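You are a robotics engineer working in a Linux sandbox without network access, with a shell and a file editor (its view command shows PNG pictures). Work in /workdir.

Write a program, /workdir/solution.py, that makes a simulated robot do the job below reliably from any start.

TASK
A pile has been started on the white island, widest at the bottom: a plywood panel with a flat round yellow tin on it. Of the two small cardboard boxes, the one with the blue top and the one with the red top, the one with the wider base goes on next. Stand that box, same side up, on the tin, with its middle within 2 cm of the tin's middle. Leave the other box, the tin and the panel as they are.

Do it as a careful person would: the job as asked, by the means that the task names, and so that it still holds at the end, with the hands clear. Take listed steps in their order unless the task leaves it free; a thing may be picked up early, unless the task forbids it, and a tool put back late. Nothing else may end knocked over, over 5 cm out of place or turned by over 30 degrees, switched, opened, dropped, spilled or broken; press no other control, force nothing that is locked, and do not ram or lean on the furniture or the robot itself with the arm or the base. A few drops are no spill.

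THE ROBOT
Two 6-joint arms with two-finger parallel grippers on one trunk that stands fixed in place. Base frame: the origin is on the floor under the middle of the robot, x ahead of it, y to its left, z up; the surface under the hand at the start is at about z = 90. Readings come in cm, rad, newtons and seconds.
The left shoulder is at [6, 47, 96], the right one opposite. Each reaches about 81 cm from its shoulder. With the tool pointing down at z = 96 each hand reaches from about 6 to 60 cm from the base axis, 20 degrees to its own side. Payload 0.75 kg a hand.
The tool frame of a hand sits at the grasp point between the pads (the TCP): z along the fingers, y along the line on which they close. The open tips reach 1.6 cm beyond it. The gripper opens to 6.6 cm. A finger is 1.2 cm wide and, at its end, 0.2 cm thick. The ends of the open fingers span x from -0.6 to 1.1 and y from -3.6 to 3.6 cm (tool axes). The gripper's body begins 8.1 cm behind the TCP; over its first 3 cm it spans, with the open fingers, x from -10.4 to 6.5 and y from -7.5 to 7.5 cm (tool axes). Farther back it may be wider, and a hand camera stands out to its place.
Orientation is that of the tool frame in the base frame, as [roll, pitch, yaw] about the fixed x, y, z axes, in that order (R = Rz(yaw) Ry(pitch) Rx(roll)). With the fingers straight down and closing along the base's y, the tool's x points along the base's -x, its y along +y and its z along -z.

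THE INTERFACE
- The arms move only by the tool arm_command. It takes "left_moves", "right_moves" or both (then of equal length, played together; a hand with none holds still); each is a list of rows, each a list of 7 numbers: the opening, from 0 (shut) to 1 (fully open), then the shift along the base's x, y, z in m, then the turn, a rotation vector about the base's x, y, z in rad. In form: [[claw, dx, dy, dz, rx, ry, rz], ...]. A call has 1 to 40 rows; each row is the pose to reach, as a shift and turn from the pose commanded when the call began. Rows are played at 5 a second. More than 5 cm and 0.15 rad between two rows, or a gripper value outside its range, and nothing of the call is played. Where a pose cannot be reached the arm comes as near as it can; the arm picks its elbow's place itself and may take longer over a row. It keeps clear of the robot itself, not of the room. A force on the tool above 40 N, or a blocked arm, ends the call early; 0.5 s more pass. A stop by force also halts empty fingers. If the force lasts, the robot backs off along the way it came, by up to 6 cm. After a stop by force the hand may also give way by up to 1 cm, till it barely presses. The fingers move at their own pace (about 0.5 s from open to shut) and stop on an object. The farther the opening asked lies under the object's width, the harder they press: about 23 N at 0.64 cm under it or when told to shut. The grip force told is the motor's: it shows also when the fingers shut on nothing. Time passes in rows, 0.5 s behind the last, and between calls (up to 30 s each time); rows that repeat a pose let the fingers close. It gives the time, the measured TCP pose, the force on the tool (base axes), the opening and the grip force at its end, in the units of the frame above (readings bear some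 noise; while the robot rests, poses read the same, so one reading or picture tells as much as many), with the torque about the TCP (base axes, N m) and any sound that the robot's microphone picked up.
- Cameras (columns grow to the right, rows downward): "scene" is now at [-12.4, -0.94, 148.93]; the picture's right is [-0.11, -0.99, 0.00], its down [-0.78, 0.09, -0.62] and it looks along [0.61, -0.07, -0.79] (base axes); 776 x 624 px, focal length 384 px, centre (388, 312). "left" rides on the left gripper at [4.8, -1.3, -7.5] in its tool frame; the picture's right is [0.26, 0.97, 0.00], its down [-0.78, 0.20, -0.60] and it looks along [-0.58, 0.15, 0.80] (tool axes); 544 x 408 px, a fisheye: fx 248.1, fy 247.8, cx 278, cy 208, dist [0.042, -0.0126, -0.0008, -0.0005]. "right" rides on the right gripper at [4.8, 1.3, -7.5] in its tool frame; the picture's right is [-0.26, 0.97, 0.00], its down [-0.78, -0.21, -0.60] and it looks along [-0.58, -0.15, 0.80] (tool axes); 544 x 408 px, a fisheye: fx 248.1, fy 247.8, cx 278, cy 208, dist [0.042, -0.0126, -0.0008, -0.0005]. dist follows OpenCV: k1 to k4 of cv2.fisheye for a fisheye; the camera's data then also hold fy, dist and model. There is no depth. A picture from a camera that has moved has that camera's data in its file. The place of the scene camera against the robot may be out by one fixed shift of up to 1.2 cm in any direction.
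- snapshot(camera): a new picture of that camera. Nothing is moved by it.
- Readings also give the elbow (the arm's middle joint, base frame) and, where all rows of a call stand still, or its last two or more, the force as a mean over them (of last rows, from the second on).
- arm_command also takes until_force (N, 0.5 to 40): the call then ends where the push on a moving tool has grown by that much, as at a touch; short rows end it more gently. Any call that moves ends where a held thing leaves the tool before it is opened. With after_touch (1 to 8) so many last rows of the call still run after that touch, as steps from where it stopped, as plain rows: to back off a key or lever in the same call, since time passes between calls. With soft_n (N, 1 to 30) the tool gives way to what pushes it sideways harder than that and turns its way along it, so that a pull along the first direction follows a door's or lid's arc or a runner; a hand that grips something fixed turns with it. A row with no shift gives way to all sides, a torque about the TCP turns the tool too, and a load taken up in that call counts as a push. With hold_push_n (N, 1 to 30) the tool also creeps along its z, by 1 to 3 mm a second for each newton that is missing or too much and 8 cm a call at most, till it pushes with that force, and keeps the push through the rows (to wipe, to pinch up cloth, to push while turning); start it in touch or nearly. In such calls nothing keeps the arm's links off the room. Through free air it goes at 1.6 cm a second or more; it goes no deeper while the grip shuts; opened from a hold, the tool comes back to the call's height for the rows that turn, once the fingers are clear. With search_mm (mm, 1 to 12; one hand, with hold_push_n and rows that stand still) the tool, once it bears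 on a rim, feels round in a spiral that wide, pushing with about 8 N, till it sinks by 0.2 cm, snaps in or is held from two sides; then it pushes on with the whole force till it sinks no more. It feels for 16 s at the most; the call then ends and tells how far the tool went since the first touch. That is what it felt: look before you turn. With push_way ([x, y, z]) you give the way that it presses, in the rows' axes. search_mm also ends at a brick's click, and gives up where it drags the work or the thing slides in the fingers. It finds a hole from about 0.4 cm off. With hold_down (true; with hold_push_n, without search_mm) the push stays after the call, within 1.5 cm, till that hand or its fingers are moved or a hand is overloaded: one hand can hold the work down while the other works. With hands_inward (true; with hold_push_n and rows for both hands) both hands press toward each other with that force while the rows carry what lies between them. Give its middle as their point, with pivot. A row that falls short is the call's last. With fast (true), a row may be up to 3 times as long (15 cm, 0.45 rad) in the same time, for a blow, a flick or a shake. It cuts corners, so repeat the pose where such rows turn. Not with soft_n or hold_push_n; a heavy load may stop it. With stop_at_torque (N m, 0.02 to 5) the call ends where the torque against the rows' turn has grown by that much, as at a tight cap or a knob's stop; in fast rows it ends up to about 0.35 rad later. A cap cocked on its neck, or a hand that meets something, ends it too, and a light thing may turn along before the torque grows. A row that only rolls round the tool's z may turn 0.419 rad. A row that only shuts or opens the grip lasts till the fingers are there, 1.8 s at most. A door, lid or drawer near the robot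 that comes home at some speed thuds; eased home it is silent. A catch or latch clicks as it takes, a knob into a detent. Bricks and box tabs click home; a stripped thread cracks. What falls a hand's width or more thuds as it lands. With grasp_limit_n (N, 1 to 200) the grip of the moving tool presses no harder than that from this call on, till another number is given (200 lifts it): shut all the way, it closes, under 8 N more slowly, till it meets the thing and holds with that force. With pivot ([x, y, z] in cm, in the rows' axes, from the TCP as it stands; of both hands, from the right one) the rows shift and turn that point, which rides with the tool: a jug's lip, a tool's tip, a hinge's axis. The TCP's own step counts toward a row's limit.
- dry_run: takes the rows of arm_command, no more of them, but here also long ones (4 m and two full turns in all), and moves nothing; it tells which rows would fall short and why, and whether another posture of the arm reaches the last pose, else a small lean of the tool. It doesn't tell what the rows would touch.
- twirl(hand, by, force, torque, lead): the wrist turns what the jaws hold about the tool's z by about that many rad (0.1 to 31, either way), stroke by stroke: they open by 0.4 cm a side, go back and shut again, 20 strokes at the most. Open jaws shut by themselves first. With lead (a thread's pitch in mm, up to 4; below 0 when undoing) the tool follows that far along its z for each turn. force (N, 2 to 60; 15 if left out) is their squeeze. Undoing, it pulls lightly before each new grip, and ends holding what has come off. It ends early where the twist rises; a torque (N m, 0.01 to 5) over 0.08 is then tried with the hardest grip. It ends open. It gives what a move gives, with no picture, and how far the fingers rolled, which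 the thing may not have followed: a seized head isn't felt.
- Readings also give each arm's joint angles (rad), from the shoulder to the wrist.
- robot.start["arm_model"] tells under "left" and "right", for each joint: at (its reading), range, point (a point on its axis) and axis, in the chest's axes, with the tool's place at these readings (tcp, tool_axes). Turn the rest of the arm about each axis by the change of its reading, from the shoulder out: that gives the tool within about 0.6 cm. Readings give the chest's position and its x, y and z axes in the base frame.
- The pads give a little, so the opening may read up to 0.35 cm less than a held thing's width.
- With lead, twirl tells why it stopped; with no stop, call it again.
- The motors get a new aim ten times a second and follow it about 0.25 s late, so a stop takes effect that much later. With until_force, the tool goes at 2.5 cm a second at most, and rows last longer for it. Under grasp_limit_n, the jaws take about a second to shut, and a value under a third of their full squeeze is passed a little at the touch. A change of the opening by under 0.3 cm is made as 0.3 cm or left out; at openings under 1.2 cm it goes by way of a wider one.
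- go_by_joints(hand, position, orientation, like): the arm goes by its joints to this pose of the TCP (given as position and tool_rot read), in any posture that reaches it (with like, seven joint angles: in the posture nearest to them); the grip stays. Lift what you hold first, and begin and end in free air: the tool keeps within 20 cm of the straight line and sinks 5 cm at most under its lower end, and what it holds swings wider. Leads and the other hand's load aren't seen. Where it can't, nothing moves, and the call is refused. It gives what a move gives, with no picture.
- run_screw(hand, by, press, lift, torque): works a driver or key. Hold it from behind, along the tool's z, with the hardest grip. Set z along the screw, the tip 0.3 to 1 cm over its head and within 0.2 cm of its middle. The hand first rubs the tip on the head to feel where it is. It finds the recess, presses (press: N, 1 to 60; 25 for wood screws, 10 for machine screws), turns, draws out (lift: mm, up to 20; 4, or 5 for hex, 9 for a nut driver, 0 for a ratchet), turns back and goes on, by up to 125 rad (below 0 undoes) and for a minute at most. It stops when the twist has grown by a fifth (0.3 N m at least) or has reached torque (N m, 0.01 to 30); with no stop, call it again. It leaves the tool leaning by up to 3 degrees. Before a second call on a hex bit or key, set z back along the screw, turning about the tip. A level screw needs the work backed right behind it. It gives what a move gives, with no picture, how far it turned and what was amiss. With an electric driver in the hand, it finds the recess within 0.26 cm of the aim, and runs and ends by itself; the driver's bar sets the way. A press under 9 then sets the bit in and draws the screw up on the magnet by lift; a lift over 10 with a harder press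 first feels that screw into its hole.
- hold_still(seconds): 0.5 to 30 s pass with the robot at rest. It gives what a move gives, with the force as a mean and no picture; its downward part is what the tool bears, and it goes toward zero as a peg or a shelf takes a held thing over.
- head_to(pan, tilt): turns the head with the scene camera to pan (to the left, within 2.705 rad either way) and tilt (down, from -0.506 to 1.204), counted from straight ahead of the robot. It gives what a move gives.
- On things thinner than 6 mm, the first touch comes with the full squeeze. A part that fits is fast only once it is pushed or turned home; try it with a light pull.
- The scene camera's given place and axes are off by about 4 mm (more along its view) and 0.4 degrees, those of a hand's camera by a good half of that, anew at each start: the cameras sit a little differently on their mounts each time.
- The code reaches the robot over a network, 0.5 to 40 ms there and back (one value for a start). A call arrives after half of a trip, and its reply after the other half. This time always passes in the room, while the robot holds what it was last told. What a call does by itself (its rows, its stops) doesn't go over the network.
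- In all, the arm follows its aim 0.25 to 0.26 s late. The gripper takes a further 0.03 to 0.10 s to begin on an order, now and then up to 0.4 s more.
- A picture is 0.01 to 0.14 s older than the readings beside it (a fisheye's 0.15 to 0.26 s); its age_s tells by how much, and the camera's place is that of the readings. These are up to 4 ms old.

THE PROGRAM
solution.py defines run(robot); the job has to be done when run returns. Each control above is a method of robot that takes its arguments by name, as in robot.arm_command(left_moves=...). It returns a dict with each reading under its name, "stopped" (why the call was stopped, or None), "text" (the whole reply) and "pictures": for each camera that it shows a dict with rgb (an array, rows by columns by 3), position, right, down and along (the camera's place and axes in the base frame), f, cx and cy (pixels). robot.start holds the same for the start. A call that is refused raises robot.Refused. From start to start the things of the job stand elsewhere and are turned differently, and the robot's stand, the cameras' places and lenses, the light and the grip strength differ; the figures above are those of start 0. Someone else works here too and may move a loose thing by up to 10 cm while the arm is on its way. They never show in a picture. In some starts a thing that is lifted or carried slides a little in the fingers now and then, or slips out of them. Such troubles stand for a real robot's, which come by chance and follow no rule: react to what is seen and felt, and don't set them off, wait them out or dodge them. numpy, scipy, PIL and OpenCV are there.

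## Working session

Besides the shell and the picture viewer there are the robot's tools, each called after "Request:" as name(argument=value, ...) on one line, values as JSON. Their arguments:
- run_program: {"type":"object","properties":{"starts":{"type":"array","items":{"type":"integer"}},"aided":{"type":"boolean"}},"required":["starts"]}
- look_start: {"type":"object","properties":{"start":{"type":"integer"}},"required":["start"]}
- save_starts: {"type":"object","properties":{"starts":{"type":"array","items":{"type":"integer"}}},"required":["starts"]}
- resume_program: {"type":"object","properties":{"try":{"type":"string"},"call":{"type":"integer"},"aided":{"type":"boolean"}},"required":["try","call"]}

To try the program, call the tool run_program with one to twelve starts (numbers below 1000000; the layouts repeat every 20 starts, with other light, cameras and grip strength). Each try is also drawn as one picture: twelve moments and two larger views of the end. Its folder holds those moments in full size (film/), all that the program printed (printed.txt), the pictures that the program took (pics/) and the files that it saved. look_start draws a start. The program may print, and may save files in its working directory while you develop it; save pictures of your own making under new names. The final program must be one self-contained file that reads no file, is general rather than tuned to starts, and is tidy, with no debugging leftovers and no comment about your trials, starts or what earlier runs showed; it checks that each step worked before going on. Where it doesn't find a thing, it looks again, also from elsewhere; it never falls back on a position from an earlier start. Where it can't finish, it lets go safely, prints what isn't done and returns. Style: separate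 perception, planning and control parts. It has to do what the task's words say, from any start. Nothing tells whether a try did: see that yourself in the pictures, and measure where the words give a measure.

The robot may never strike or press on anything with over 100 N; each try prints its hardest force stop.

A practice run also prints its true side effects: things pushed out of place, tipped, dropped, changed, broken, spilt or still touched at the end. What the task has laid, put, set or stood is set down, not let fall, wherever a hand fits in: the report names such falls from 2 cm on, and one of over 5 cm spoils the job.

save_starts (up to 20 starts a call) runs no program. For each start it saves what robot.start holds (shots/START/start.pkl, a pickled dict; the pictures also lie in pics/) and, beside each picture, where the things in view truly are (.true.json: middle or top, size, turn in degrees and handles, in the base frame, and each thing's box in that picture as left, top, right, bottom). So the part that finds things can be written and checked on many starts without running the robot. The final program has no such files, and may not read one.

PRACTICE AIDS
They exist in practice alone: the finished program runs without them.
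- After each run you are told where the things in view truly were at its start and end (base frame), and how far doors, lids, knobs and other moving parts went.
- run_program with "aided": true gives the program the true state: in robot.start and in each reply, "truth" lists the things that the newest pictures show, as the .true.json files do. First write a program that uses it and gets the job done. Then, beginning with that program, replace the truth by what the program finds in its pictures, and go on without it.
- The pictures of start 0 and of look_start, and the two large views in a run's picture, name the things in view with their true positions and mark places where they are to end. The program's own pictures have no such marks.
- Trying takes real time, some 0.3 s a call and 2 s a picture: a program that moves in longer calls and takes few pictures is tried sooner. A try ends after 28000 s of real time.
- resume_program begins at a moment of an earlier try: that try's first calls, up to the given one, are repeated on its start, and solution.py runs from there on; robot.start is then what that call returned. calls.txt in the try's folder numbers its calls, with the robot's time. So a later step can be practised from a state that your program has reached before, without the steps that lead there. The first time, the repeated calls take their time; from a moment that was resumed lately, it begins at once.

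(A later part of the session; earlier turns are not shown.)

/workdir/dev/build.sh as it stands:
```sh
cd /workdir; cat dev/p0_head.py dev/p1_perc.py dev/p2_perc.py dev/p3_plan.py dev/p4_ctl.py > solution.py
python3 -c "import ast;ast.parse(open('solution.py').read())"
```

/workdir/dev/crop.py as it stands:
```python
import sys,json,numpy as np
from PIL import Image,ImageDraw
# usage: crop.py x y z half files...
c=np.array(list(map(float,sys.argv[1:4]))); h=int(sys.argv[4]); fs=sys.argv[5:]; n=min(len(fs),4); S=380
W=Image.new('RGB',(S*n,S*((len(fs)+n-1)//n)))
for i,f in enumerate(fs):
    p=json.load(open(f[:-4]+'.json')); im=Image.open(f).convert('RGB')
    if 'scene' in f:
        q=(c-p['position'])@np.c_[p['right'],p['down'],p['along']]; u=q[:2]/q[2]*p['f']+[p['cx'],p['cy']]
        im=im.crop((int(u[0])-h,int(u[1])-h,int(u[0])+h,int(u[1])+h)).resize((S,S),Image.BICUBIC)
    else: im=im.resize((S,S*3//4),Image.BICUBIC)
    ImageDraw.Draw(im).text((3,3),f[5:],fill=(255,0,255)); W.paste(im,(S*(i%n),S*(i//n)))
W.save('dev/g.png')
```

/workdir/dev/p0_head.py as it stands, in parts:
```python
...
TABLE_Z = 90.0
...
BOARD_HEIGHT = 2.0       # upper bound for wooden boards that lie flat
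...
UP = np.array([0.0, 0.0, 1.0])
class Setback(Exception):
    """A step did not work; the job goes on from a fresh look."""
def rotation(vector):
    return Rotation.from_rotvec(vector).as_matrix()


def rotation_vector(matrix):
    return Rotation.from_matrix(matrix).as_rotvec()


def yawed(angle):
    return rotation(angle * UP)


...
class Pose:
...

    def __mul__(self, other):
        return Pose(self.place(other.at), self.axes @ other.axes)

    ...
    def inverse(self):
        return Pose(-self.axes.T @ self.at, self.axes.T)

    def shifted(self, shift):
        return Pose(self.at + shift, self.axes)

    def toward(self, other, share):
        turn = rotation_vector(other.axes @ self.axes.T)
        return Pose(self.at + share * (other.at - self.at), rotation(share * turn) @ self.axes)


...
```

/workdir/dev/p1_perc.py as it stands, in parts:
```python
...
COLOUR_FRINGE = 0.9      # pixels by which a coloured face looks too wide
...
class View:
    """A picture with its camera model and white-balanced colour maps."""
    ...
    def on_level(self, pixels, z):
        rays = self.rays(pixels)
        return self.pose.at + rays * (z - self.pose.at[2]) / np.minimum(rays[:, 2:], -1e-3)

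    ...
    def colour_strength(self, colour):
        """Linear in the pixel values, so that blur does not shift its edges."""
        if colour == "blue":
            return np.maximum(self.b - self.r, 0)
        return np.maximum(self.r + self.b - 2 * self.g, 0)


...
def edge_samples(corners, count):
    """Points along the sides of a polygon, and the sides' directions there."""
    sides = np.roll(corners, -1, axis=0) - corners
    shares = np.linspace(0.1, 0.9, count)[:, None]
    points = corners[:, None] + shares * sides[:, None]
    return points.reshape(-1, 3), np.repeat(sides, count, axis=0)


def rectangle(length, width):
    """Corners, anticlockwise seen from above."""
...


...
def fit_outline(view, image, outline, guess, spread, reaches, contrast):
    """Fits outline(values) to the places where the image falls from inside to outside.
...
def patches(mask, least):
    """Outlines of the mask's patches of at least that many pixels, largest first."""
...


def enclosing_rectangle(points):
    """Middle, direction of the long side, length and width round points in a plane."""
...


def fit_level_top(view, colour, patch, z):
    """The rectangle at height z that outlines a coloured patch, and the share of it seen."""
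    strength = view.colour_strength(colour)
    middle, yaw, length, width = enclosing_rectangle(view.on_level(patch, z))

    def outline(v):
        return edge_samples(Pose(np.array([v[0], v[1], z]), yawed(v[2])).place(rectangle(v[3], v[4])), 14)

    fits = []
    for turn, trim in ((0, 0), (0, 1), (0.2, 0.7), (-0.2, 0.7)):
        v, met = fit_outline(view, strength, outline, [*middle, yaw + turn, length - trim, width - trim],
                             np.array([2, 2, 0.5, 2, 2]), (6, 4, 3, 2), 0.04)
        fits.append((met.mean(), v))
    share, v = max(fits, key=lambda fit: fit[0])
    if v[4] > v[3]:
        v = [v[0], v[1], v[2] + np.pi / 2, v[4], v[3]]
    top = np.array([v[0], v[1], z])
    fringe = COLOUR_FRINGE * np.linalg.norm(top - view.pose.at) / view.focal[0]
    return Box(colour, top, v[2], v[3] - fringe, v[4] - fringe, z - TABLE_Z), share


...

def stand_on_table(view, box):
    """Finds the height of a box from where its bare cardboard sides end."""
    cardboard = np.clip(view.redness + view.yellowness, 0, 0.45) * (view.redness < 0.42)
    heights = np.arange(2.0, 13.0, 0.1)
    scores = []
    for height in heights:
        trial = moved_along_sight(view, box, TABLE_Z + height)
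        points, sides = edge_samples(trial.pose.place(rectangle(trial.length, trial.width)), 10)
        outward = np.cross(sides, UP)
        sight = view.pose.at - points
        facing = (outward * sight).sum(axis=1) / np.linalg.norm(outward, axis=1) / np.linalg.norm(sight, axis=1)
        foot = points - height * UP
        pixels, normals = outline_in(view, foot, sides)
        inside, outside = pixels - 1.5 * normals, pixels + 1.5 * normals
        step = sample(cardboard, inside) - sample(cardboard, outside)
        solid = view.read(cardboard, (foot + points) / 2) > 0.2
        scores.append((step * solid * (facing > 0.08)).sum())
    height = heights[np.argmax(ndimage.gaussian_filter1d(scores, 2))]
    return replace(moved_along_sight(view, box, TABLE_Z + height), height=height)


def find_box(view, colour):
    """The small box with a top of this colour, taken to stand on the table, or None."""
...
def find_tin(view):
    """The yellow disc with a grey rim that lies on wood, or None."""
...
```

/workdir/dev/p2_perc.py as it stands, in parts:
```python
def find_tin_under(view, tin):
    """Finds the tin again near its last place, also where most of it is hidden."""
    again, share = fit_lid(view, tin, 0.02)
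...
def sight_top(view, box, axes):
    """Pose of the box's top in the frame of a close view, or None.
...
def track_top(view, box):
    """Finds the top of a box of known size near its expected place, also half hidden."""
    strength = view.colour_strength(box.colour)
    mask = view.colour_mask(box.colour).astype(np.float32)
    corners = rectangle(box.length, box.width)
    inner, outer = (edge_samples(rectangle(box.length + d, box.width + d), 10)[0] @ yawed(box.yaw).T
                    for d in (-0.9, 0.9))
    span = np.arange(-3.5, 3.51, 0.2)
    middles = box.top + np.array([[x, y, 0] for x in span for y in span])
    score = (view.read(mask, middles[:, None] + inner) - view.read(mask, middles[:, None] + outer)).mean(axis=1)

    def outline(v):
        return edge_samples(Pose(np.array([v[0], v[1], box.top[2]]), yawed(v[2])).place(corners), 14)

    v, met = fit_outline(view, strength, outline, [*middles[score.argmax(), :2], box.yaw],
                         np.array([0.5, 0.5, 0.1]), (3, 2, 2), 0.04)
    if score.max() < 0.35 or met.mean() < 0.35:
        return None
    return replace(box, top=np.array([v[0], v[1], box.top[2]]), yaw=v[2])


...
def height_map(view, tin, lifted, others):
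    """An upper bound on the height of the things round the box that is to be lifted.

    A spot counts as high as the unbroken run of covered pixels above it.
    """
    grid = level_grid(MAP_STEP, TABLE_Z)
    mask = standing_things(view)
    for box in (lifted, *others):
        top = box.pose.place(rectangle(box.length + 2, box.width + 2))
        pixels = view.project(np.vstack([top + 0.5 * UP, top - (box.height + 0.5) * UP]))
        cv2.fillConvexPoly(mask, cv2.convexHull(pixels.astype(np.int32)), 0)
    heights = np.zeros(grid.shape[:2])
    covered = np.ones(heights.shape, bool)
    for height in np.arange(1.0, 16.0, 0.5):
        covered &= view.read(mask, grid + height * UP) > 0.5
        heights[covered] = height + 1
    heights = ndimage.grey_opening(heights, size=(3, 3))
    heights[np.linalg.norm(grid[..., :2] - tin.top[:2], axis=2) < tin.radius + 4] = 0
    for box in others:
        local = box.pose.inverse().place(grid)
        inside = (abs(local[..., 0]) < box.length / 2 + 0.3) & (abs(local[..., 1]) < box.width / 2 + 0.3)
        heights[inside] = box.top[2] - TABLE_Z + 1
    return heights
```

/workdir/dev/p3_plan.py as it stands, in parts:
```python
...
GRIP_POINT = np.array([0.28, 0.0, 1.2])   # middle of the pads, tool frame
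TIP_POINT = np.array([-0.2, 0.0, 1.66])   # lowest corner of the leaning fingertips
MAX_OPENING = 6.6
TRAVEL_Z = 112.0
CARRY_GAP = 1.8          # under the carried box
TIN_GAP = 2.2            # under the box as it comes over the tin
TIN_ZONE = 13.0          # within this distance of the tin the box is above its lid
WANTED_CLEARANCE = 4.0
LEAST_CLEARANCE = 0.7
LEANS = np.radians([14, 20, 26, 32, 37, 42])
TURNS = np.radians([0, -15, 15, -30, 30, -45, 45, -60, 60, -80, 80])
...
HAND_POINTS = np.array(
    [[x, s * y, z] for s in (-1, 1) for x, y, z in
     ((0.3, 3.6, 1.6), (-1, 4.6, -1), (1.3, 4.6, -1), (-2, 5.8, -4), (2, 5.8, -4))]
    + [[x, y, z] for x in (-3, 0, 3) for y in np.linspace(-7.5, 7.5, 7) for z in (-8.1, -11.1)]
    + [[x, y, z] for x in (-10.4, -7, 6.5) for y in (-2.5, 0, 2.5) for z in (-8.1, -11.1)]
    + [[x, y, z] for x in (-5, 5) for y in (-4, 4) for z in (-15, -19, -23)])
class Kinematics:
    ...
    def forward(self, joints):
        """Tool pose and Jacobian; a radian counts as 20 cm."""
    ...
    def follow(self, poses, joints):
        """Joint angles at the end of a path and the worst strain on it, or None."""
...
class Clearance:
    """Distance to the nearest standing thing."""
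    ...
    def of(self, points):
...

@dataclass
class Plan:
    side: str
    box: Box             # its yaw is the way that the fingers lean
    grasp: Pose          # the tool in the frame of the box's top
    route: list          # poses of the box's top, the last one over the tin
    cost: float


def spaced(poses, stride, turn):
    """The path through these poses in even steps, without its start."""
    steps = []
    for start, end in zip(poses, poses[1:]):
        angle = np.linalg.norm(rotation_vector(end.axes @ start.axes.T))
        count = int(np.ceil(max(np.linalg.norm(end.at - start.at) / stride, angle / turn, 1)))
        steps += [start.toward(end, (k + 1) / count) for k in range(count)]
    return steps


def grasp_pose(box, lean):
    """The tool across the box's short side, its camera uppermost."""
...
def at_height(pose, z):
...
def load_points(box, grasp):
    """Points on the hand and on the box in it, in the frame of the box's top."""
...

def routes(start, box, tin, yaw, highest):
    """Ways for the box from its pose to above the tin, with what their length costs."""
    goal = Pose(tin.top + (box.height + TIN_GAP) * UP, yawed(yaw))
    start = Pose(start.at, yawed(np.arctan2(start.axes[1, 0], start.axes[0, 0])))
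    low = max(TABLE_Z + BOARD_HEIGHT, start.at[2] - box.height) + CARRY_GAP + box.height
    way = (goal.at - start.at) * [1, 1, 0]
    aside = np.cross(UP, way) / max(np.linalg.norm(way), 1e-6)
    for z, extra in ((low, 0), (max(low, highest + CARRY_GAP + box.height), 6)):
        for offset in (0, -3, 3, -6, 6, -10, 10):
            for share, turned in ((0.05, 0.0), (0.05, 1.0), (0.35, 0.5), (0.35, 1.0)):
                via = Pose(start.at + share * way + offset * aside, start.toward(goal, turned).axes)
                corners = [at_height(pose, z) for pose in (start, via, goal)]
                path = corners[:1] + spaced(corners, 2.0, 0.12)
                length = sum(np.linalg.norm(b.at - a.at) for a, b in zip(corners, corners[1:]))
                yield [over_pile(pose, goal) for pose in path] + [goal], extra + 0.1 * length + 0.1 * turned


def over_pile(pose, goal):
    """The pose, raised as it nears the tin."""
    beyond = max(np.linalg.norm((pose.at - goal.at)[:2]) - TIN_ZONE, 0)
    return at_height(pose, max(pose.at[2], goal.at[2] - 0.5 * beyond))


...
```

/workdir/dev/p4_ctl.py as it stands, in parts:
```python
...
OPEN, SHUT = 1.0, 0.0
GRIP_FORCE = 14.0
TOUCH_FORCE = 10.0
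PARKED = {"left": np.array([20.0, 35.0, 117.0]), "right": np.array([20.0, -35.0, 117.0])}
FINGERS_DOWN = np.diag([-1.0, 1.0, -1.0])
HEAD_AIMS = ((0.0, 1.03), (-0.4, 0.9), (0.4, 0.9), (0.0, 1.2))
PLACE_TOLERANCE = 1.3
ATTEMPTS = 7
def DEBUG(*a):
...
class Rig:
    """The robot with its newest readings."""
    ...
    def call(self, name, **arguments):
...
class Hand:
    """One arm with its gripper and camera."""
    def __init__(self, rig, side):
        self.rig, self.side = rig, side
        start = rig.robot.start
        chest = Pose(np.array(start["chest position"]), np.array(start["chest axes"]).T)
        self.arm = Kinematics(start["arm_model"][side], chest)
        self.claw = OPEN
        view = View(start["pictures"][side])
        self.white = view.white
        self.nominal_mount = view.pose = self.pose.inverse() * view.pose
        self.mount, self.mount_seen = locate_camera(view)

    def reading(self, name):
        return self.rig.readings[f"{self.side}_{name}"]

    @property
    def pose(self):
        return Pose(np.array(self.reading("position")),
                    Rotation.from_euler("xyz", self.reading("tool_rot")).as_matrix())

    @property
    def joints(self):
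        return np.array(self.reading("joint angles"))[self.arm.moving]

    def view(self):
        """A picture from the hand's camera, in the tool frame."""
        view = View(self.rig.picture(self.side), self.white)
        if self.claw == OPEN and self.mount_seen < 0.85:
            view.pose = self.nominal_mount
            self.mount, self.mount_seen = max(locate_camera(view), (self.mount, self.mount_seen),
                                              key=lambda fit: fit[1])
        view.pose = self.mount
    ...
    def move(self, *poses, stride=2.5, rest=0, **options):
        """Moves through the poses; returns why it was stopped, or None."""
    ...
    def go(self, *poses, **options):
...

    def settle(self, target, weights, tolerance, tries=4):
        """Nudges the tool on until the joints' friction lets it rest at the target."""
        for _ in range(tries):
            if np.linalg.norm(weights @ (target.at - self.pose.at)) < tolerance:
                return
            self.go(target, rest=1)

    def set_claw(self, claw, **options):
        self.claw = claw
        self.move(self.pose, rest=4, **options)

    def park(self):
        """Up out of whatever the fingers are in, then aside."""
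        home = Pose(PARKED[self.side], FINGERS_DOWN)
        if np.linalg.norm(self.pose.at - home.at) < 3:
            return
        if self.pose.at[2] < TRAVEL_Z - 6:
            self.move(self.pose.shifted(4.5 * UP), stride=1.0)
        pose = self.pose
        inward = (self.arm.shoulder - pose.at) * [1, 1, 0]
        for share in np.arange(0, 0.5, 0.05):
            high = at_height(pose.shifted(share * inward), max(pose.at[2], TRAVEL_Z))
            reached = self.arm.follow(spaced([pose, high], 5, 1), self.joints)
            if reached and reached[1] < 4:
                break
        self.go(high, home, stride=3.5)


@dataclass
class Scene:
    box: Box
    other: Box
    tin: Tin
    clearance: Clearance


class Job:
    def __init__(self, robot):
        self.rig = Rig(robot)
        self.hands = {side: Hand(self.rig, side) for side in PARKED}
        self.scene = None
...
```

View /workdir/dev/g.png

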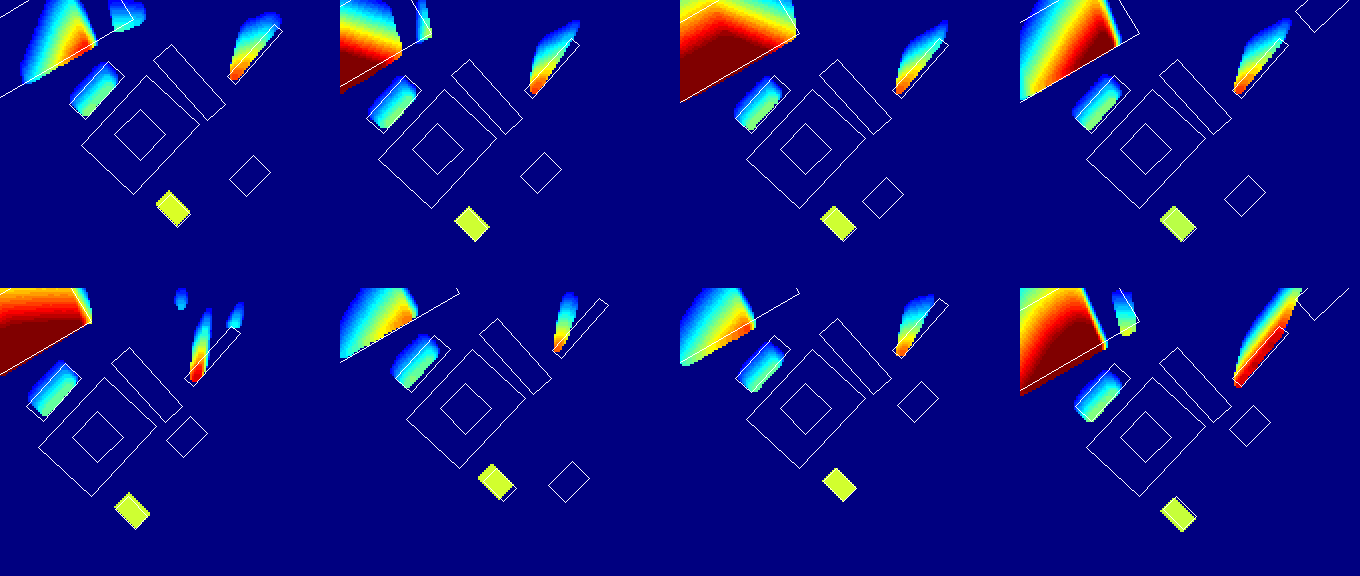

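```bash
cd /workdir; P=runs/003_start0/pics; python3 dev/crop.py 24.7 8.5 96 60 $P/031_scene.png $P/035_scene.png $P/042_scene.png $P/069_scene.png $P/008_right.png $P/024_right.png $P/030_right.png $P/068_right.png
```

```text
(no output)
```

View /workdir/dev/g.png

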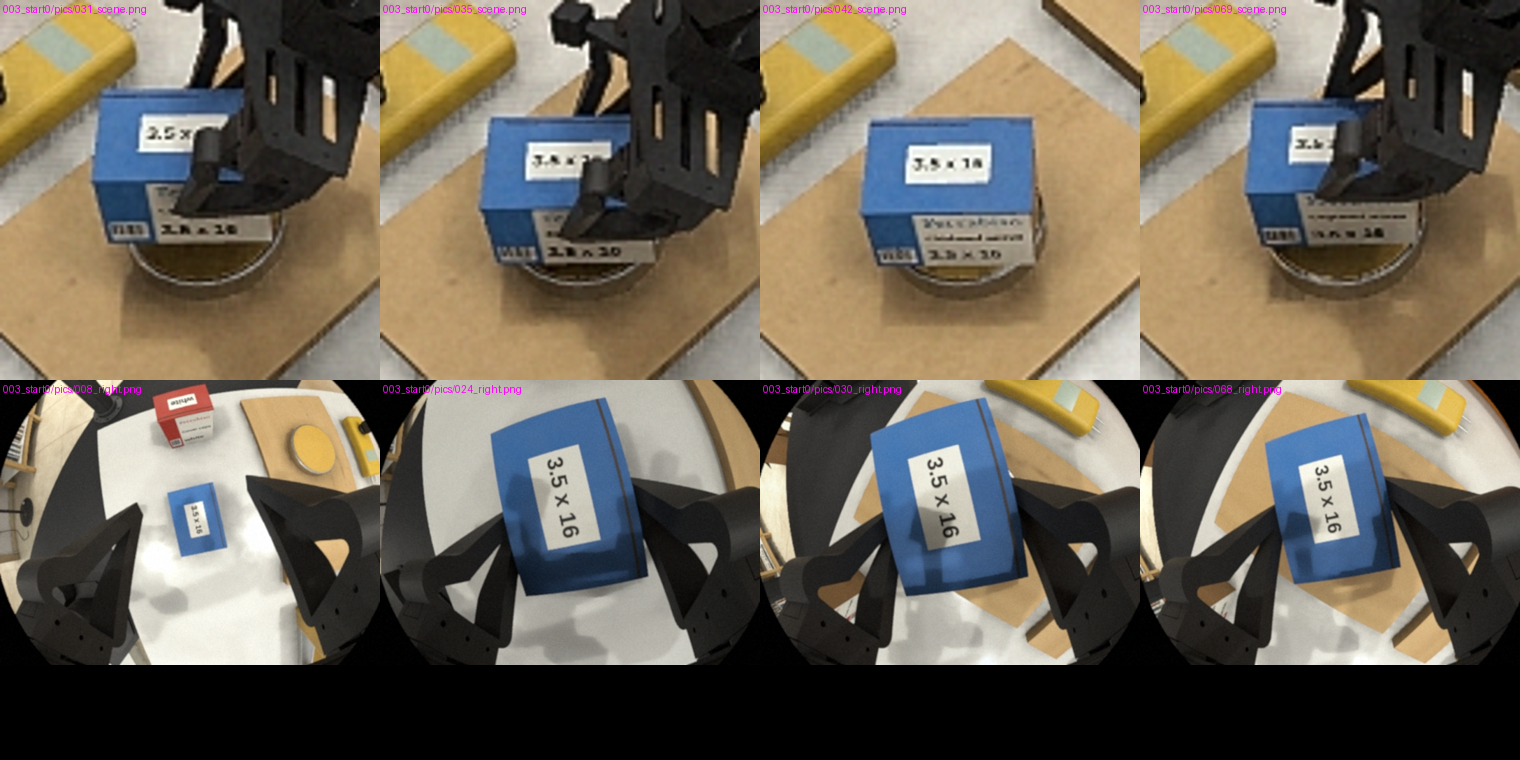

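```bash
cd /workdir; python3 - <<'E'
import re
s=open('dev/p0_head.py').read()
a=s.index('@dataclass\nclass Box'); b=s.index('@dataclass\nclass Tin')
s=s[:a]+'''@dataclass
class Box:
    colour: str
    pose: Pose           # middle of the top face, x along the long side
    length: float
    width: float
    height: float

    @property
    def top(self):
        return self.pose.at

    @property
    def base_area(self):
        return self.length * self.width


'''+s[b:]
s=s.replace('''    def __mul__(self, other):''','''    @property
    def yaw(self):
        return np.arctan2(self.axes[1, 0], self.axes[0, 0])

    @property
    def tilt(self):
        return np.arccos(np.clip(self.axes[2, 2], -1, 1))

    def __mul__(self, other):''')
s=s.replace('''@dataclass
class Pose:''','''def apart(a, b):
    """Distance as seen from above."""
    return np.linalg.norm((a - b)[..., :2], axis=-1)


@dataclass
class Pose:''')
s=s.replace('''@dataclass
class Box:''','''def level_pose(x, y, z, yaw):
    return Pose(np.array([x, y, z], float), yawed(yaw))


@dataclass
class Box:''')
open('dev/p0_head.py','w').write(s)

s=open('dev/p1_perc.py').read()
a=s.index('def fit_level_top'); b=s.index('def stand_on_table')
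s=s[:a]+'''def without_stripes(points, width):
    """The outline of a flat shape with its parts narrower than this width cut off."""
    cell = 0.1
    corner = points[:, :2].min(axis=0) - 1
    cells = np.round((points[:, :2] - corner) / cell).astype(np.int32)
    shape = cv2.fillPoly(np.zeros(cells.max(axis=0)[::-1] + 10, np.uint8), [cells], 1)
    disc = cv2.getStructuringElement(cv2.MORPH_ELLIPSE, (int(width / cell) | 1,) * 2)
    cores = patches(cv2.morphologyEx(shape, cv2.MORPH_OPEN, disc), 1)
    return cores[0] * cell + corner if cores else points


def fit_level_top(view, colour, patch, z):
    """The rectangle at height z that outlines a coloured patch, and the share of it seen.

    The patch may take in a stripe of the same colour on a side of the box.
    """
    strength = view.colour_strength(colour)
    flat = view.on_level(patch, z)

    def outline(v):
        return edge_samples(level_pose(v[0], v[1], z, v[2]).place(rectangle(v[3], v[4])), 14)

    fits = []
    for points in (flat, without_stripes(flat, 2.5), without_stripes(flat, 3.6)):
        middle, yaw, length, width = enclosing_rectangle(points)
        for turn, trim in ((0, 0), (0.2, 0.6), (-0.2, 0.6)):
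            v, met = fit_outline(view, strength, outline, [*middle, yaw + turn, length - trim, width - trim],
                                 np.array([2, 2, 0.5, 2, 2]), (6, 4, 3, 2), 0.04)
            fits.append((met.mean(), v))
    share, (x, y, yaw, length, width) = max(fits, key=lambda fit: fit[0])
    if width > length:
        yaw, length, width = yaw + np.pi / 2, width, length
    pose = level_pose(x, y, z, yaw)
    fringe = COLOUR_FRINGE * np.linalg.norm(pose.at - view.pose.at) / view.focal[0]
    return Box(colour, pose, length - fringe, width - fringe, z - TABLE_Z), share


def moved_along_sight(view, box, z):
    """The box whose top looks the same from this view but lies at height z."""
    scale = (z - view.pose.at[2]) / (box.top[2] - view.pose.at[2])
    return replace(box, pose=box.pose.shifted((scale - 1) * (box.top - view.pose.at)),
                   length=box.length * scale, width=box.width * scale)


'''+s[b:]
open('dev/p1_perc.py','w').write(s)

s=open('dev/p2_perc.py').read()
s=s.replace("[0] @ yawed(box.yaw).T","[0] @ box.pose.axes.T")
s=s.replace("Pose(np.array([v[0], v[1], box.top[2]]), yawed(v[2])).place(corners)","level_pose(v[0], v[1], box.top[2], v[2]).place(corners)")
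s=s.replace("[*middles[score.argmax(), :2], box.yaw]","[*middles[score.argmax(), :2], box.pose.yaw]")
s=s.replace("replace(box, top=np.array([v[0], v[1], box.top[2]]), yaw=v[2])","replace(box, pose=level_pose(v[0], v[1], box.top[2], v[2]))")
s=s.replace("heights[np.linalg.norm(grid[..., :2] - tin.top[:2], axis=2) < tin.radius + 4] = 0","heights[apart(grid, tin.top) < tin.radius + 4] = 0")
open('dev/p2_perc.py','w').write(s)

s=open('dev/p3_plan.py').read()
a=s.index('def routes(')
s=s[:a]+'''def carry_height(start, box):
    """Height of the box's top at which it clears boards and what it stood on."""
    if start.at[2] - box.height > TABLE_Z + BOARD_HEIGHT + CARRY_GAP:
        return start.at[2]
    return max(TABLE_Z + BOARD_HEIGHT, start.at[2] - box.height) + CARRY_GAP + box.height


def over_pile(pose, goal):
    """The pose, raised as it nears the tin."""
    beyond = max(apart(pose.at, goal.at) - TIN_ZONE, 0)
    return at_height(pose, max(pose.at[2], goal.at[2] - 0.5 * beyond))


def routes(start, low, goal, high):
    """Ways for the box's top from above its start to the goal, with what their length costs."""
    start = level_pose(*start.at, start.yaw)
    way = (goal.at - start.at) * [1, 1, 0]
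    aside = np.cross(UP, way) / max(np.linalg.norm(way), 1e-6)
    for z, extra in ((low, 0), (high, 8)):
        for offset in (0, -3, 3, -6, 6, -10, 10):
            for share, turned in ((0.05, 0.0), (0.05, 1.0), (0.35, 0.5), (0.35, 1.0)):
                via = Pose(start.at + share * way + offset * aside, start.toward(goal, turned).axes)
                corners = [at_height(pose, z) for pose in (start, via, goal)]
                path = corners[:1] + spaced(corners, 2.0, 0.12)
                length = sum(apart(a.at, b.at) for a, b in zip(corners, corners[1:]))
                yield [over_pile(pose, goal) for pose in path] + [goal], extra + 0.1 * (length + turned)


def plan_route(arm, joints, box, grasp, low, goal, clearance):
    """The cheapest route that the arm can follow and its cost, or None."""
    points = load_points(box, grasp)
    least = min(LEAST_CLEARANCE, 0.8 * clearance.of(box.pose.place(points)).min())
    rated = [(cost + clearance.cost(route, points, least), route)
             for route, cost in routes(box.pose, low, goal, max(low, TABLE_Z + HIGH_ROAD + box.height))]
    for cost, route in sorted(rated, key=lambda option: option[0])[:6]:
        if np.isfinite(cost) and arm.follow([pose * grasp for pose in route[::2] + route[-1:]], joints):
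            return route, cost
    return None


def goals(arm, joints, box, grasp, tin, clearance):
    """Poses over the tin from which the arm can set the box down, with their costs, cheapest first."""
    options = []
    for turn in TURNS:
        placed = Pose(tin.top + box.height * UP, yawed(box.pose.yaw + turn))
        tools = [(placed * grasp).shifted(rise * UP) for rise in (0, 5)]
        reached = arm.follow([(box.pose * grasp).toward(tools[0], 0.5), *tools], joints)
        if reached:
            cost = reached[1] + 0.6 * abs(turn) + clearance.cost(tools, HAND_POINTS)
            options.append((cost, placed.shifted(TIN_GAP * UP)))
    return sorted((option for option in options if np.isfinite(option[0])), key=lambda option: option[0])


def plan_job(arms, postures, box, tin, clearance):
    """Chooses the arm, the grasp and the route; None if there is no way."""
    drafts = []
    for side, arm in arms.items():
        here = arm.forward(postures[side])[0]
        for turned in (box, replace(box, pose=box.pose * level_pose(0, 0, 0, np.pi))):
            for lean in LEANS:
                grasp = grasp_pose(box, lean)
                way_in = [turned.pose * grasp.shifted(rise * UP) for rise in range(12, -1, -2)]
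                came = arm.follow(spaced([here, hover_pose(turned, grasp)], 15, 0.6), postures[side])
                down = came and arm.follow(way_in[::3], came[0])
                if not down:
                    continue
                cost = down[1] + 4 * abs(lean - BEST_LEAN) + clearance.cost(way_in, HAND_POINTS)
                if np.isfinite(cost):
                    drafts += [(cost + more, side, down[0], turned, grasp, goal)
                               for more, goal in goals(arm, down[0], turned, grasp, tin, clearance)[:2]]
    plans = []
    for cost, side, joints, turned, grasp, goal in sorted(drafts, key=lambda draft: draft[0]):
        found = plan_route(arms[side], joints, turned, grasp, carry_height(box), goal, clearance)
        if found:
            plans.append(Plan(side, turned, grasp, found[0], cost + found[1]))
        if len(plans) == 4:
            break
    return min(plans, key=lambda plan: plan.cost, default=None)


'''
a=s.index('def carry_height('); b=s.index('def over_pile(')
s=s[:a]+'''def hover_pose(box, grasp):
    """The tool well above the box, with its camera looking at the top."""
    return box.pose * grasp.shifted(HOVER_RISE * UP)


def carry_height(box):
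    """Height of the box's top at which it clears boards and what it stood on."""
    return max(TABLE_Z + BOARD_HEIGHT + box.height, box.top[2]) + CARRY_GAP


'''+s[b:]
s=s.replace("TIN_GAP = 2.2 ","TIN_GAP = 2.0 ").replace("TRAVEL_Z = 112.0\n","TRAVEL_Z = 112.0\nHOVER_RISE = 13.0\nHIGH_ROAD = 12.0         # under the box where it can only go over things\n").replace("TURNS =","BEST_LEAN = np.radians(30)\nTURNS =")
s=s.replace("box: Box             # its yaw is the way that the fingers lean","box: Box             # its x is the way that the fingers lean")
s=s.replace("max(np.linalg.norm((pose.at - goal.at)[:2])","max(apart(pose.at, goal.at)")
open('dev/p3_plan.py','w').write(s)

s=open('dev/p4_ctl.py').read()
a=s.index('    def settle(')
s=s[:a]+'''    def settle(self, target, weights, tolerance, tries=4):
        """Nudges the tool on until the joints' friction lets it rest at the target."""
        for _ in range(tries):
            if np.linalg.norm(weights @ (target.at - self.pose.at)) < tolerance:
                return
            self.go(target, stride=1.0, rest=1)

    def set_claw(self, claw, **options):
        self.claw = claw
        self.move(self.pose, rest=4, **options)

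    def grips(self, width):
        """Whether something this wide is pinched; a slack grip gets a moment to close again."""
        if self.claw == OPEN:
            return False
        if self.reading("grip_force") < LEAST_GRIP:
            self.move(self.pose, rest=4)
        return abs(self.reading("gripper_width") - width) < 0.8 and self.reading("grip_force") >= LEAST_GRIP

    def lower_to_touch(self, depth):
        """Sinks by that much at most; tells whether the load met something."""
        start = self.pose.at[2]
        # The joints' friction reads as a force, so it is taken up before feeling.
        for _ in range(3):
            self.move(self.pose.shifted(-0.7 * UP), stride=0.4)
            if self.pose.at[2] < start - 0.3:
                break
        return bool(self.move(at_height(self.pose, start - depth - 1.5), stride=0.3, until_force=TOUCH_FORCE))

    def park(self):
        """Straight up from whatever lies between the fingers, then aside."""
        home = Pose(PARKED[self.side], FINGERS_DOWN)
        if np.linalg.norm(self.pose.at - home.at) < 4:
            return
        if self.pose.at[2] < TRAVEL_Z - 8:
            clear = self.pose.shifted(5 * UP)
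            self.go(clear, stride=1.0)
            self.settle(clear, UP, 1.0, tries=2)
        pose = self.pose
        inward = (self.arm.shoulder - pose.at) * [1, 1, 0]
        for share in np.arange(0, 0.5, 0.05):
            high = at_height(pose.shifted(share * inward), max(pose.at[2], TRAVEL_Z))
            reached = self.arm.follow(spaced([pose, high], 5, 1), self.joints)
            if reached and reached[1] < 4:
                break
        self.claw = OPEN
        self.go(high, home, stride=3.5)


@dataclass
class Scene:
    box: Box
    other: Box
    tin: Tin
    clearance: Clearance
    upright: bool


@dataclass
class Hold:
    """How the box sits in the hand."""
    seen: Pose           # the box's top in the tool frame, by the hand's camera
    grip: Pose           # the tool as the arm reads it, in the frame of the box's top


class Job:
    def __init__(self, robot):
        self.rig = Rig(robot)
        self.hands = {side: Hand(self.rig, side) for side in PARKED}
        self.scene = None
        self.handled = False     # whether the box has been in the fingers
        self.askew = None        # the box's pose, if it was seen resting on an edge

    # Looking

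    def survey(self):
        """With both hands out of the way, finds the boxes and the tin."""
        for hand in self.hands.values():
            hand.park()
        for pan, tilt in HEAD_AIMS:
            self.rig.call("head_to", pan=pan, tilt=tilt)
            view = self.rig.scene()
            found = self.find_again(view) if self.scene else self.find_first(view)
            if found:
                box, other, tin, upright = found
                DEBUG('survey', box.top, 'yaw %.0f' % np.degrees(box.pose.yaw), np.array([box.length, box.width, box.height]), 'other', other.top, 'tin', tin.top, upright)
                self.scene = Scene(box, other, tin, Clearance(height_map(view, tin, box, [other])), upright)
                return
        raise Setback("the two boxes and the tin were not all found")

    @staticmethod
    def find_first(view):
        boxes, tin = [find_box(view, colour) for colour in ("blue", "red")], find_tin(view)
        if tin is None or not all(boxes):
            return None
        other, box = sorted(boxes, key=lambda b: b.base_area)
        print(f"The {box.colour} box has the wider base: {box.length:.1f} x {box.width:.1f} cm "
              f"against {other.length:.1f} x {other.width:.1f} cm.")
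        return box, other, tin, True

    def find_again(self, view):
        """As find_first, but the box's size is known and it may stand on the tin."""
        known = self.scene
        box, other = find_box(view, known.box.colour), find_box(view, known.other.colour)
        bare_tin = find_tin(view)
        tin = bare_tin or find_tin_under(view, known.tin)
        DEBUG('again', box and np.array([box.length, box.width, box.height]), bool(other), bool(bare_tin), bool(tin))
        if not box or not other:
            return None
        lid = tin or known.tin
        on_tin = moved_along_sight(view, box, lid.top[2] + known.box.height)
        if apart(on_tin.top, lid.top) < lid.radius + 1:
            box = on_tin
        elif tin:
            box = moved_along_sight(view, box, TABLE_Z + known.box.height)
        else:
            return None
        upright = abs(box.length - known.box.length) < 0.7 and abs(box.width - known.box.width) < 0.6
        pose = box.pose
        if self.askew and apart(self.askew.at, pose.at) < 1:
            pose = self.askew
        return replace(known.box, pose=pose), other, lid, upright

    def check_unmoved(self):
        """Looks whether a box or the tin has left its place since the survey."""
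        view = self.rig.scene()
        tin = find_tin(view)
        moves = [apart(tin.top, self.scene.tin.top)] if tin else []
        for known in (self.scene.box, self.scene.other):
            box = find_box(view, known.colour)
            if box:
                box = moved_along_sight(view, box, known.top[2])
                if abs(box.base_area / known.base_area - 1) < 0.15:
                    moves.append(apart(box.top, known.top))
        DEBUG('unmoved', np.array(moves))
        if max(moves, default=0) > 0.8:
            raise Setback("something has been moved")

    @staticmethod
    def sight(hand, plan):
        """The box's top in the tool frame."""
        for _ in range(2):
            seen = sight_top(hand.view(), plan.box, plan.grasp.axes.T)
            if seen:
                return seen
        raise Setback("the hand's camera does not see the box where it should be")

    def true_axes(self, hand, seen):
        """The box's axes in the base frame. A level box shows how far the wrist reads askew."""
        read = hand.pose.axes @ seen.axes
        corrected = hand.skew @ read
        if self.handled and Pose(seen.at, corrected).tilt > ASKEW_TILT:
            return corrected
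        swing = np.cross(read[:, 2], UP)
        hand.skew = rotation(swing * np.arccos(np.clip(read[2, 2], -1, 1)) / max(np.linalg.norm(swing), 1e-9))
        return hand.skew @ read

    # Taking the box

    def close_in(self, hand, plan):
        """Steers the open fingers down round the box; returns the box's axes."""
        grasp = plan.grasp
        gate = 0.7 - grasp.place(TIP_POINT)[2]
        last, limit = plan.box.top, 4.0
        for _ in range(25):
            seen = self.sight(hand, plan)
            axes = self.true_axes(hand, seen)
            tool = seen.inverse()
            along, across, rise = tool.place(GRIP_POINT) - grasp.place(GRIP_POINT)
            twist = np.degrees(rotation_vector(tool.axes @ grasp.axes.T))
            place = hand.pose.at - axes @ tool.at
            DEBUG('sight %.2f %.2f %.2f' % (along, across, rise), twist, 'box by arm', place, 'skew', np.degrees(rotation_vector(hand.skew)))
            if apart(place, last) > limit:
                raise Setback("the box is not where it was seen")
            if np.linalg.norm(rotation_vector(axes @ plan.box.pose.axes.T)) > np.radians(12):
                self.askew = Pose(plan.box.top, axes) if self.handled else None
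                raise Setback("the box does not stand as it seemed to")
            last, limit = place, 1.5
            square = abs(across) < 0.13 and abs(along) < 0.6 and abs(twist[2]) < 2 and abs(twist[0]) < 2.5
            if rise > gate + 0.5:
                next_rise = gate + max(0, 0.45 * (rise - gate) - 1.0)
            elif rise > gate - 0.9:
                next_rise = rise - 1.5 if square else gate
            elif rise > 0.35:
                next_rise = max(0, rise - 1.5) if abs(across) < 0.45 else gate
            else:
                return axes
            wanted = grasp.shifted(next_rise * UP)
            target = Pose(hand.pose.at + axes @ (wanted.at - tool.at),
                          axes @ wanted.axes @ tool.axes.T @ axes.T @ hand.pose.axes)
            hand.go(target, stride=0.5 if rise < gate + 3 else 1.5, rest=1)
            if next_rise == gate:
                hand.settle(target, np.diag([0.2, 1, 0.2]) @ axes.T, 0.08)
        raise Setback("the fingers could not be lined up with the box")

    def pick(self, hand, plan):
        hover = hover_pose(plan.box, plan.grasp)
        hand.go(at_height(hover, max(hover.at[2], TRAVEL_Z)), hover, stride=3.0, rest=1)
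        self.check_unmoved()
        axes = self.close_in(hand, plan)
        self.handled, self.askew = True, None
        hand.set_claw(SHUT, grasp_limit_n=GRIP_FORCE)
        if not hand.grips(plan.box.width):
            raise Setback("the fingers did not close on the box")
        return Hold(self.sight(hand, plan), Pose(plan.box.top, axes).inverse() * hand.pose)

    # Carrying it

    def check_hold(self, hand, plan, hold):
        """Makes sure that the box is still held, and allows for any slide in the fingers."""
        if not hand.grips(plan.box.width):
            raise Setback("the box slipped out of the fingers")
        seen = self.sight(hand, plan)
        slide = seen.inverse() * hold.seen
        DEBUG('hold', slide.at, np.degrees(rotation_vector(slide.axes)))
        if np.linalg.norm(slide.at) > 0.4:
            print(f"The box slid {np.linalg.norm(slide.at):.1f} cm in the fingers.")
        return Hold(seen, slide * hold.grip)

    def reroute(self, hand, plan, hold):
        box = replace(plan.box, pose=hand.pose * hold.grip.inverse())
        scene = self.scene
        for _, goal in goals(hand.arm, hand.joints, box, hold.grip, scene.tin, scene.clearance)[:4]:
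            found = plan_route(hand.arm, hand.joints, box, hold.grip, box.top[2], goal, scene.clearance)
            if found:
                return found[0]
        raise Setback("this grip does not reach the tin")

    def carry(self, hand, plan, hold):
        """Takes the box over the tin leg by leg, with a look at grip and tin after each."""
        route, count = plan.route, 1
        for _ in range(15):
            leg, route = route[:count], route[count:]
            hand.go(*[pose * hold.grip for pose in leg], stride=1.0 if count == 1 else 2.2)
            hold = self.check_hold(hand, plan, hold)
            if (hand.pose * hold.grip.inverse()).at[2] < leg[-1].at[2] - 0.5:
                hand.settle(leg[-1] * hold.grip, UP, 0.4)
            tin = find_tin(self.rig.scene())
            if tin and apart(tin.top, self.scene.tin.top) > 1:
                self.scene.tin = tin
                route = self.reroute(hand, plan, hold)
            if not route:
                return hold
            far = sum(apart(pose.at, self.scene.tin.top) > TIN_ZONE - 2 for pose in route)
            count = min(far, LEG_STEPS) if far > 1 else len(route)
        raise Setback("the box could not be brought over the tin")

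    def miss(self, hand, plan, hold, z=None):
        """Shift that would bring the held box's middle over the tin's, by the scene camera."""
        pose = hand.pose * hold.grip.inverse()
        view = self.rig.scene()
        box = track_top(view, replace(plan.box, pose=at_height(pose, z or pose.at[2])))
        DEBUG('miss', 'arm', pose.at, 'scene', box and box.top, 'tin', self.scene.tin.top)
        return (self.scene.tin.top - (box.top if box else pose.at)) * [1, 1, 0]

    def set_down(self, hand, plan, hold):
        """Centres the box, lowers it until it stands and checks the middle before letting go."""
        standing = self.scene.tin.top[2] + plan.box.height
        shift = self.miss(hand, plan, hold)
        for tries_left in (2, 1, 0):
            if np.linalg.norm(shift) > 0.3:
                over = hand.pose.shifted(shift)
                hand.settle(over, np.diag([1, 1, 0.3]), 0.25)
            gap = (hand.pose * hold.grip.inverse()).at[2] - standing
            touched = hand.lower_to_touch(gap + 1.2)
            hold = self.check_hold(hand, plan, hold)
            gap = (hand.pose * hold.grip.inverse()).at[2] - standing
            DEBUG('touched', touched, 'gap %.2f' % gap)
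            if gap > 1.2:
                shift = np.zeros(3)
                continue
            if not touched:
                raise Setback("the box met nothing at the height of the tin")
            shift = self.miss(hand, plan, hold, standing)
            if np.linalg.norm(shift) < 0.8 or not tries_left:
                hand.set_claw(OPEN)
                return
            hand.settle(hand.pose.shifted(1.3 * UP), UP, 0.4)
        raise Setback("the box could not be lowered on to the tin")

    def let_go(self, hand):
        """Stands a held box on whatever is below it, and opens the fingers."""
        if hand.grips(self.scene.box.width):
            hand.lower_to_touch(hand.pose.at[2] - TABLE_Z - self.scene.box.height / 2)
        if hand.claw == SHUT and hand.reading("gripper_width") > 1:
            hand.set_claw(OPEN)

    # The whole job

    def move_box(self):
        scene = self.scene
        plan = plan_job({side: hand.arm for side, hand in self.hands.items()},
                        {side: hand.joints for side, hand in self.hands.items()},
                        scene.box, scene.tin, scene.clearance)
        if plan is None:
            raise Setback("neither arm has a free way from the box to the tin")
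        DEBUG('plan', plan.side, np.degrees([plan.box.pose.yaw, np.arcsin(plan.grasp.axes[0, 2]), plan.route[-1].yaw]), 'cost %.1f z %.1f' % (plan.cost, plan.route[0].at[2]))
        hand = self.hands[plan.side]
        try:
            hold = self.pick(hand, plan)
            hold = self.carry(hand, plan, hold)
            self.set_down(hand, plan, hold)
        finally:
            self.let_go(hand)

    def finish(self):
        """Works until the box is seen standing on the tin; returns how far off its middle, or None."""
        for attempts_left in range(ATTEMPTS, -1, -1):
            try:
                self.survey()
                offset = apart(self.scene.box.top, self.scene.tin.top)
                if offset < PLACE_TOLERANCE and self.scene.upright:
                    return offset
                if attempts_left:
                    self.move_box()
            except (Setback, self.rig.robot.Refused) as why:
                print(f"Setback: {why}.")
        return None


def run(robot):
    np.set_printoptions(precision=2, suppress=True, linewidth=200)
    offset = Job(robot).finish()
    if offset is None:
        print("Not done: the wider box does not stand in the middle of the tin.")
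    else:
        print(f"Done: the box stands on the tin, {offset:.1f} cm from its middle.")
'''
s=s.replace("TOUCH_FORCE = 10.0","LEAST_GRIP = 4.0\nTOUCH_FORCE = 8.0\nASKEW_TILT = np.radians(7)\nLEG_STEPS = 7")
s=s.replace("        self.claw = OPEN\n        view","        self.claw = OPEN\n        self.skew = np.eye(3)\n        view")
open('dev/p4_ctl.py','w').write(s)
E
cat > dev/tail.py <<'E'


def _picture(self, camera):
    r = self.robot.snapshot(camera=camera)
    for t in r.get('truth', []):
        if 'screw' in t['name']: DEBUG('   truth', t['centre'], t['yaw'], t['tilt'], t['foot_top_z'])
    return r['pictures'][camera]
Rig.picture = _picture
E
sed -i 's/b.yaw/b.pose.yaw/' dev/t1.py; python3 dev/t1.py | cut -c1-100 | head -8
cat > dev/t4.py <<'E'
import sys,json
from PIL import Image
exec(open('solution.py').read())
np.set_printoptions(precision=2,suppress=True,linewidth=170)
def load(f):
    p=json.load(open(f[:-4]+'.json')); p['rgb']=np.array(Image.open(f).convert('RGB')); return p
if __name__=='__main__':
  for f in sys.argv[1:]:
    v=View(load(f)); b=find_box(v,'blue'); b=b and moved_along_sight(v,b,98.2); print(f,b and (b.top,round(b.length,2),round(b.width,2)),find_tin(v))
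E
sh dev/build.sh; python3 dev/t4.py runs/003_start0/pics/0{42,80}_scene.png; cat dev/tail.py >> solution.py
```

```text
 0 [ 0.65 -0.13]   0.0 [8.41 6.   5.  ] | [ 0.73 -0.07]  -0.3 [7.01 4.51 8.3 ] | [ 0.65 -0.22] 4.02 
 1 [ 0.52 -0.13]   0.2 [8.47 6.01 5.  ] | [ 0.46 -0.01]   0.1 [7.01 4.53 8.4 ] | [0.36 0.03] 4.01 1.
 2 [ 0.36 -0.64]   0.0 [8.52 5.96 4.9 ] | [ 0.11 -0.36]   0.2 [7.01 4.48 8.2 ] | [ 0.3  -0.31] 3.98 
 3 [-0.15 -0.32]   0.2 [8.37 5.97 5.1 ] | [-0.05 -0.35]  -0.0 [6.94 4.52 8.4 ] | [-0.3  -0.46] 3.96 
 4 [0.12 0.17]   0.2 [8.38 5.96 5.2 ] | [0.2  0.21]   0.0 [7.06 4.54 8.2 ] | [0.31 0.35] 4.02 1.00 0
 5 [0.27 0.79]   0.4 [8.39 6.   5.1 ] | [0.54 0.75]  -0.0 [7.07 4.49 8.2 ] | [0.41 0.84] 3.97 1.00 0
 6 [0.08 0.21]   0.0 [8.52 6.06 5.  ] | [0.2  0.37]  -0.0 [7.2  4.62 7.9 ] | [0.31 0.52] 4.06 1.00 0
 7 [-0.07 -0.17]   0.4 [8.44 6.03 5.2 ] | [ 0.09 -0.21]   0.3 [7.01 4.56 8.4 ] | [-0.04 -0.23] 3.99 
runs/003_start0/pics/042_scene.png (array([24.77,  8.53, 98.2 ]), np.float64(8.24), np.float64(5.77)) None
runs/003_start0/pics/080_scene.png (array([26.9 ,  8.99, 98.2 ]), np.float64(8.3), np.float64(5.81)) None
```

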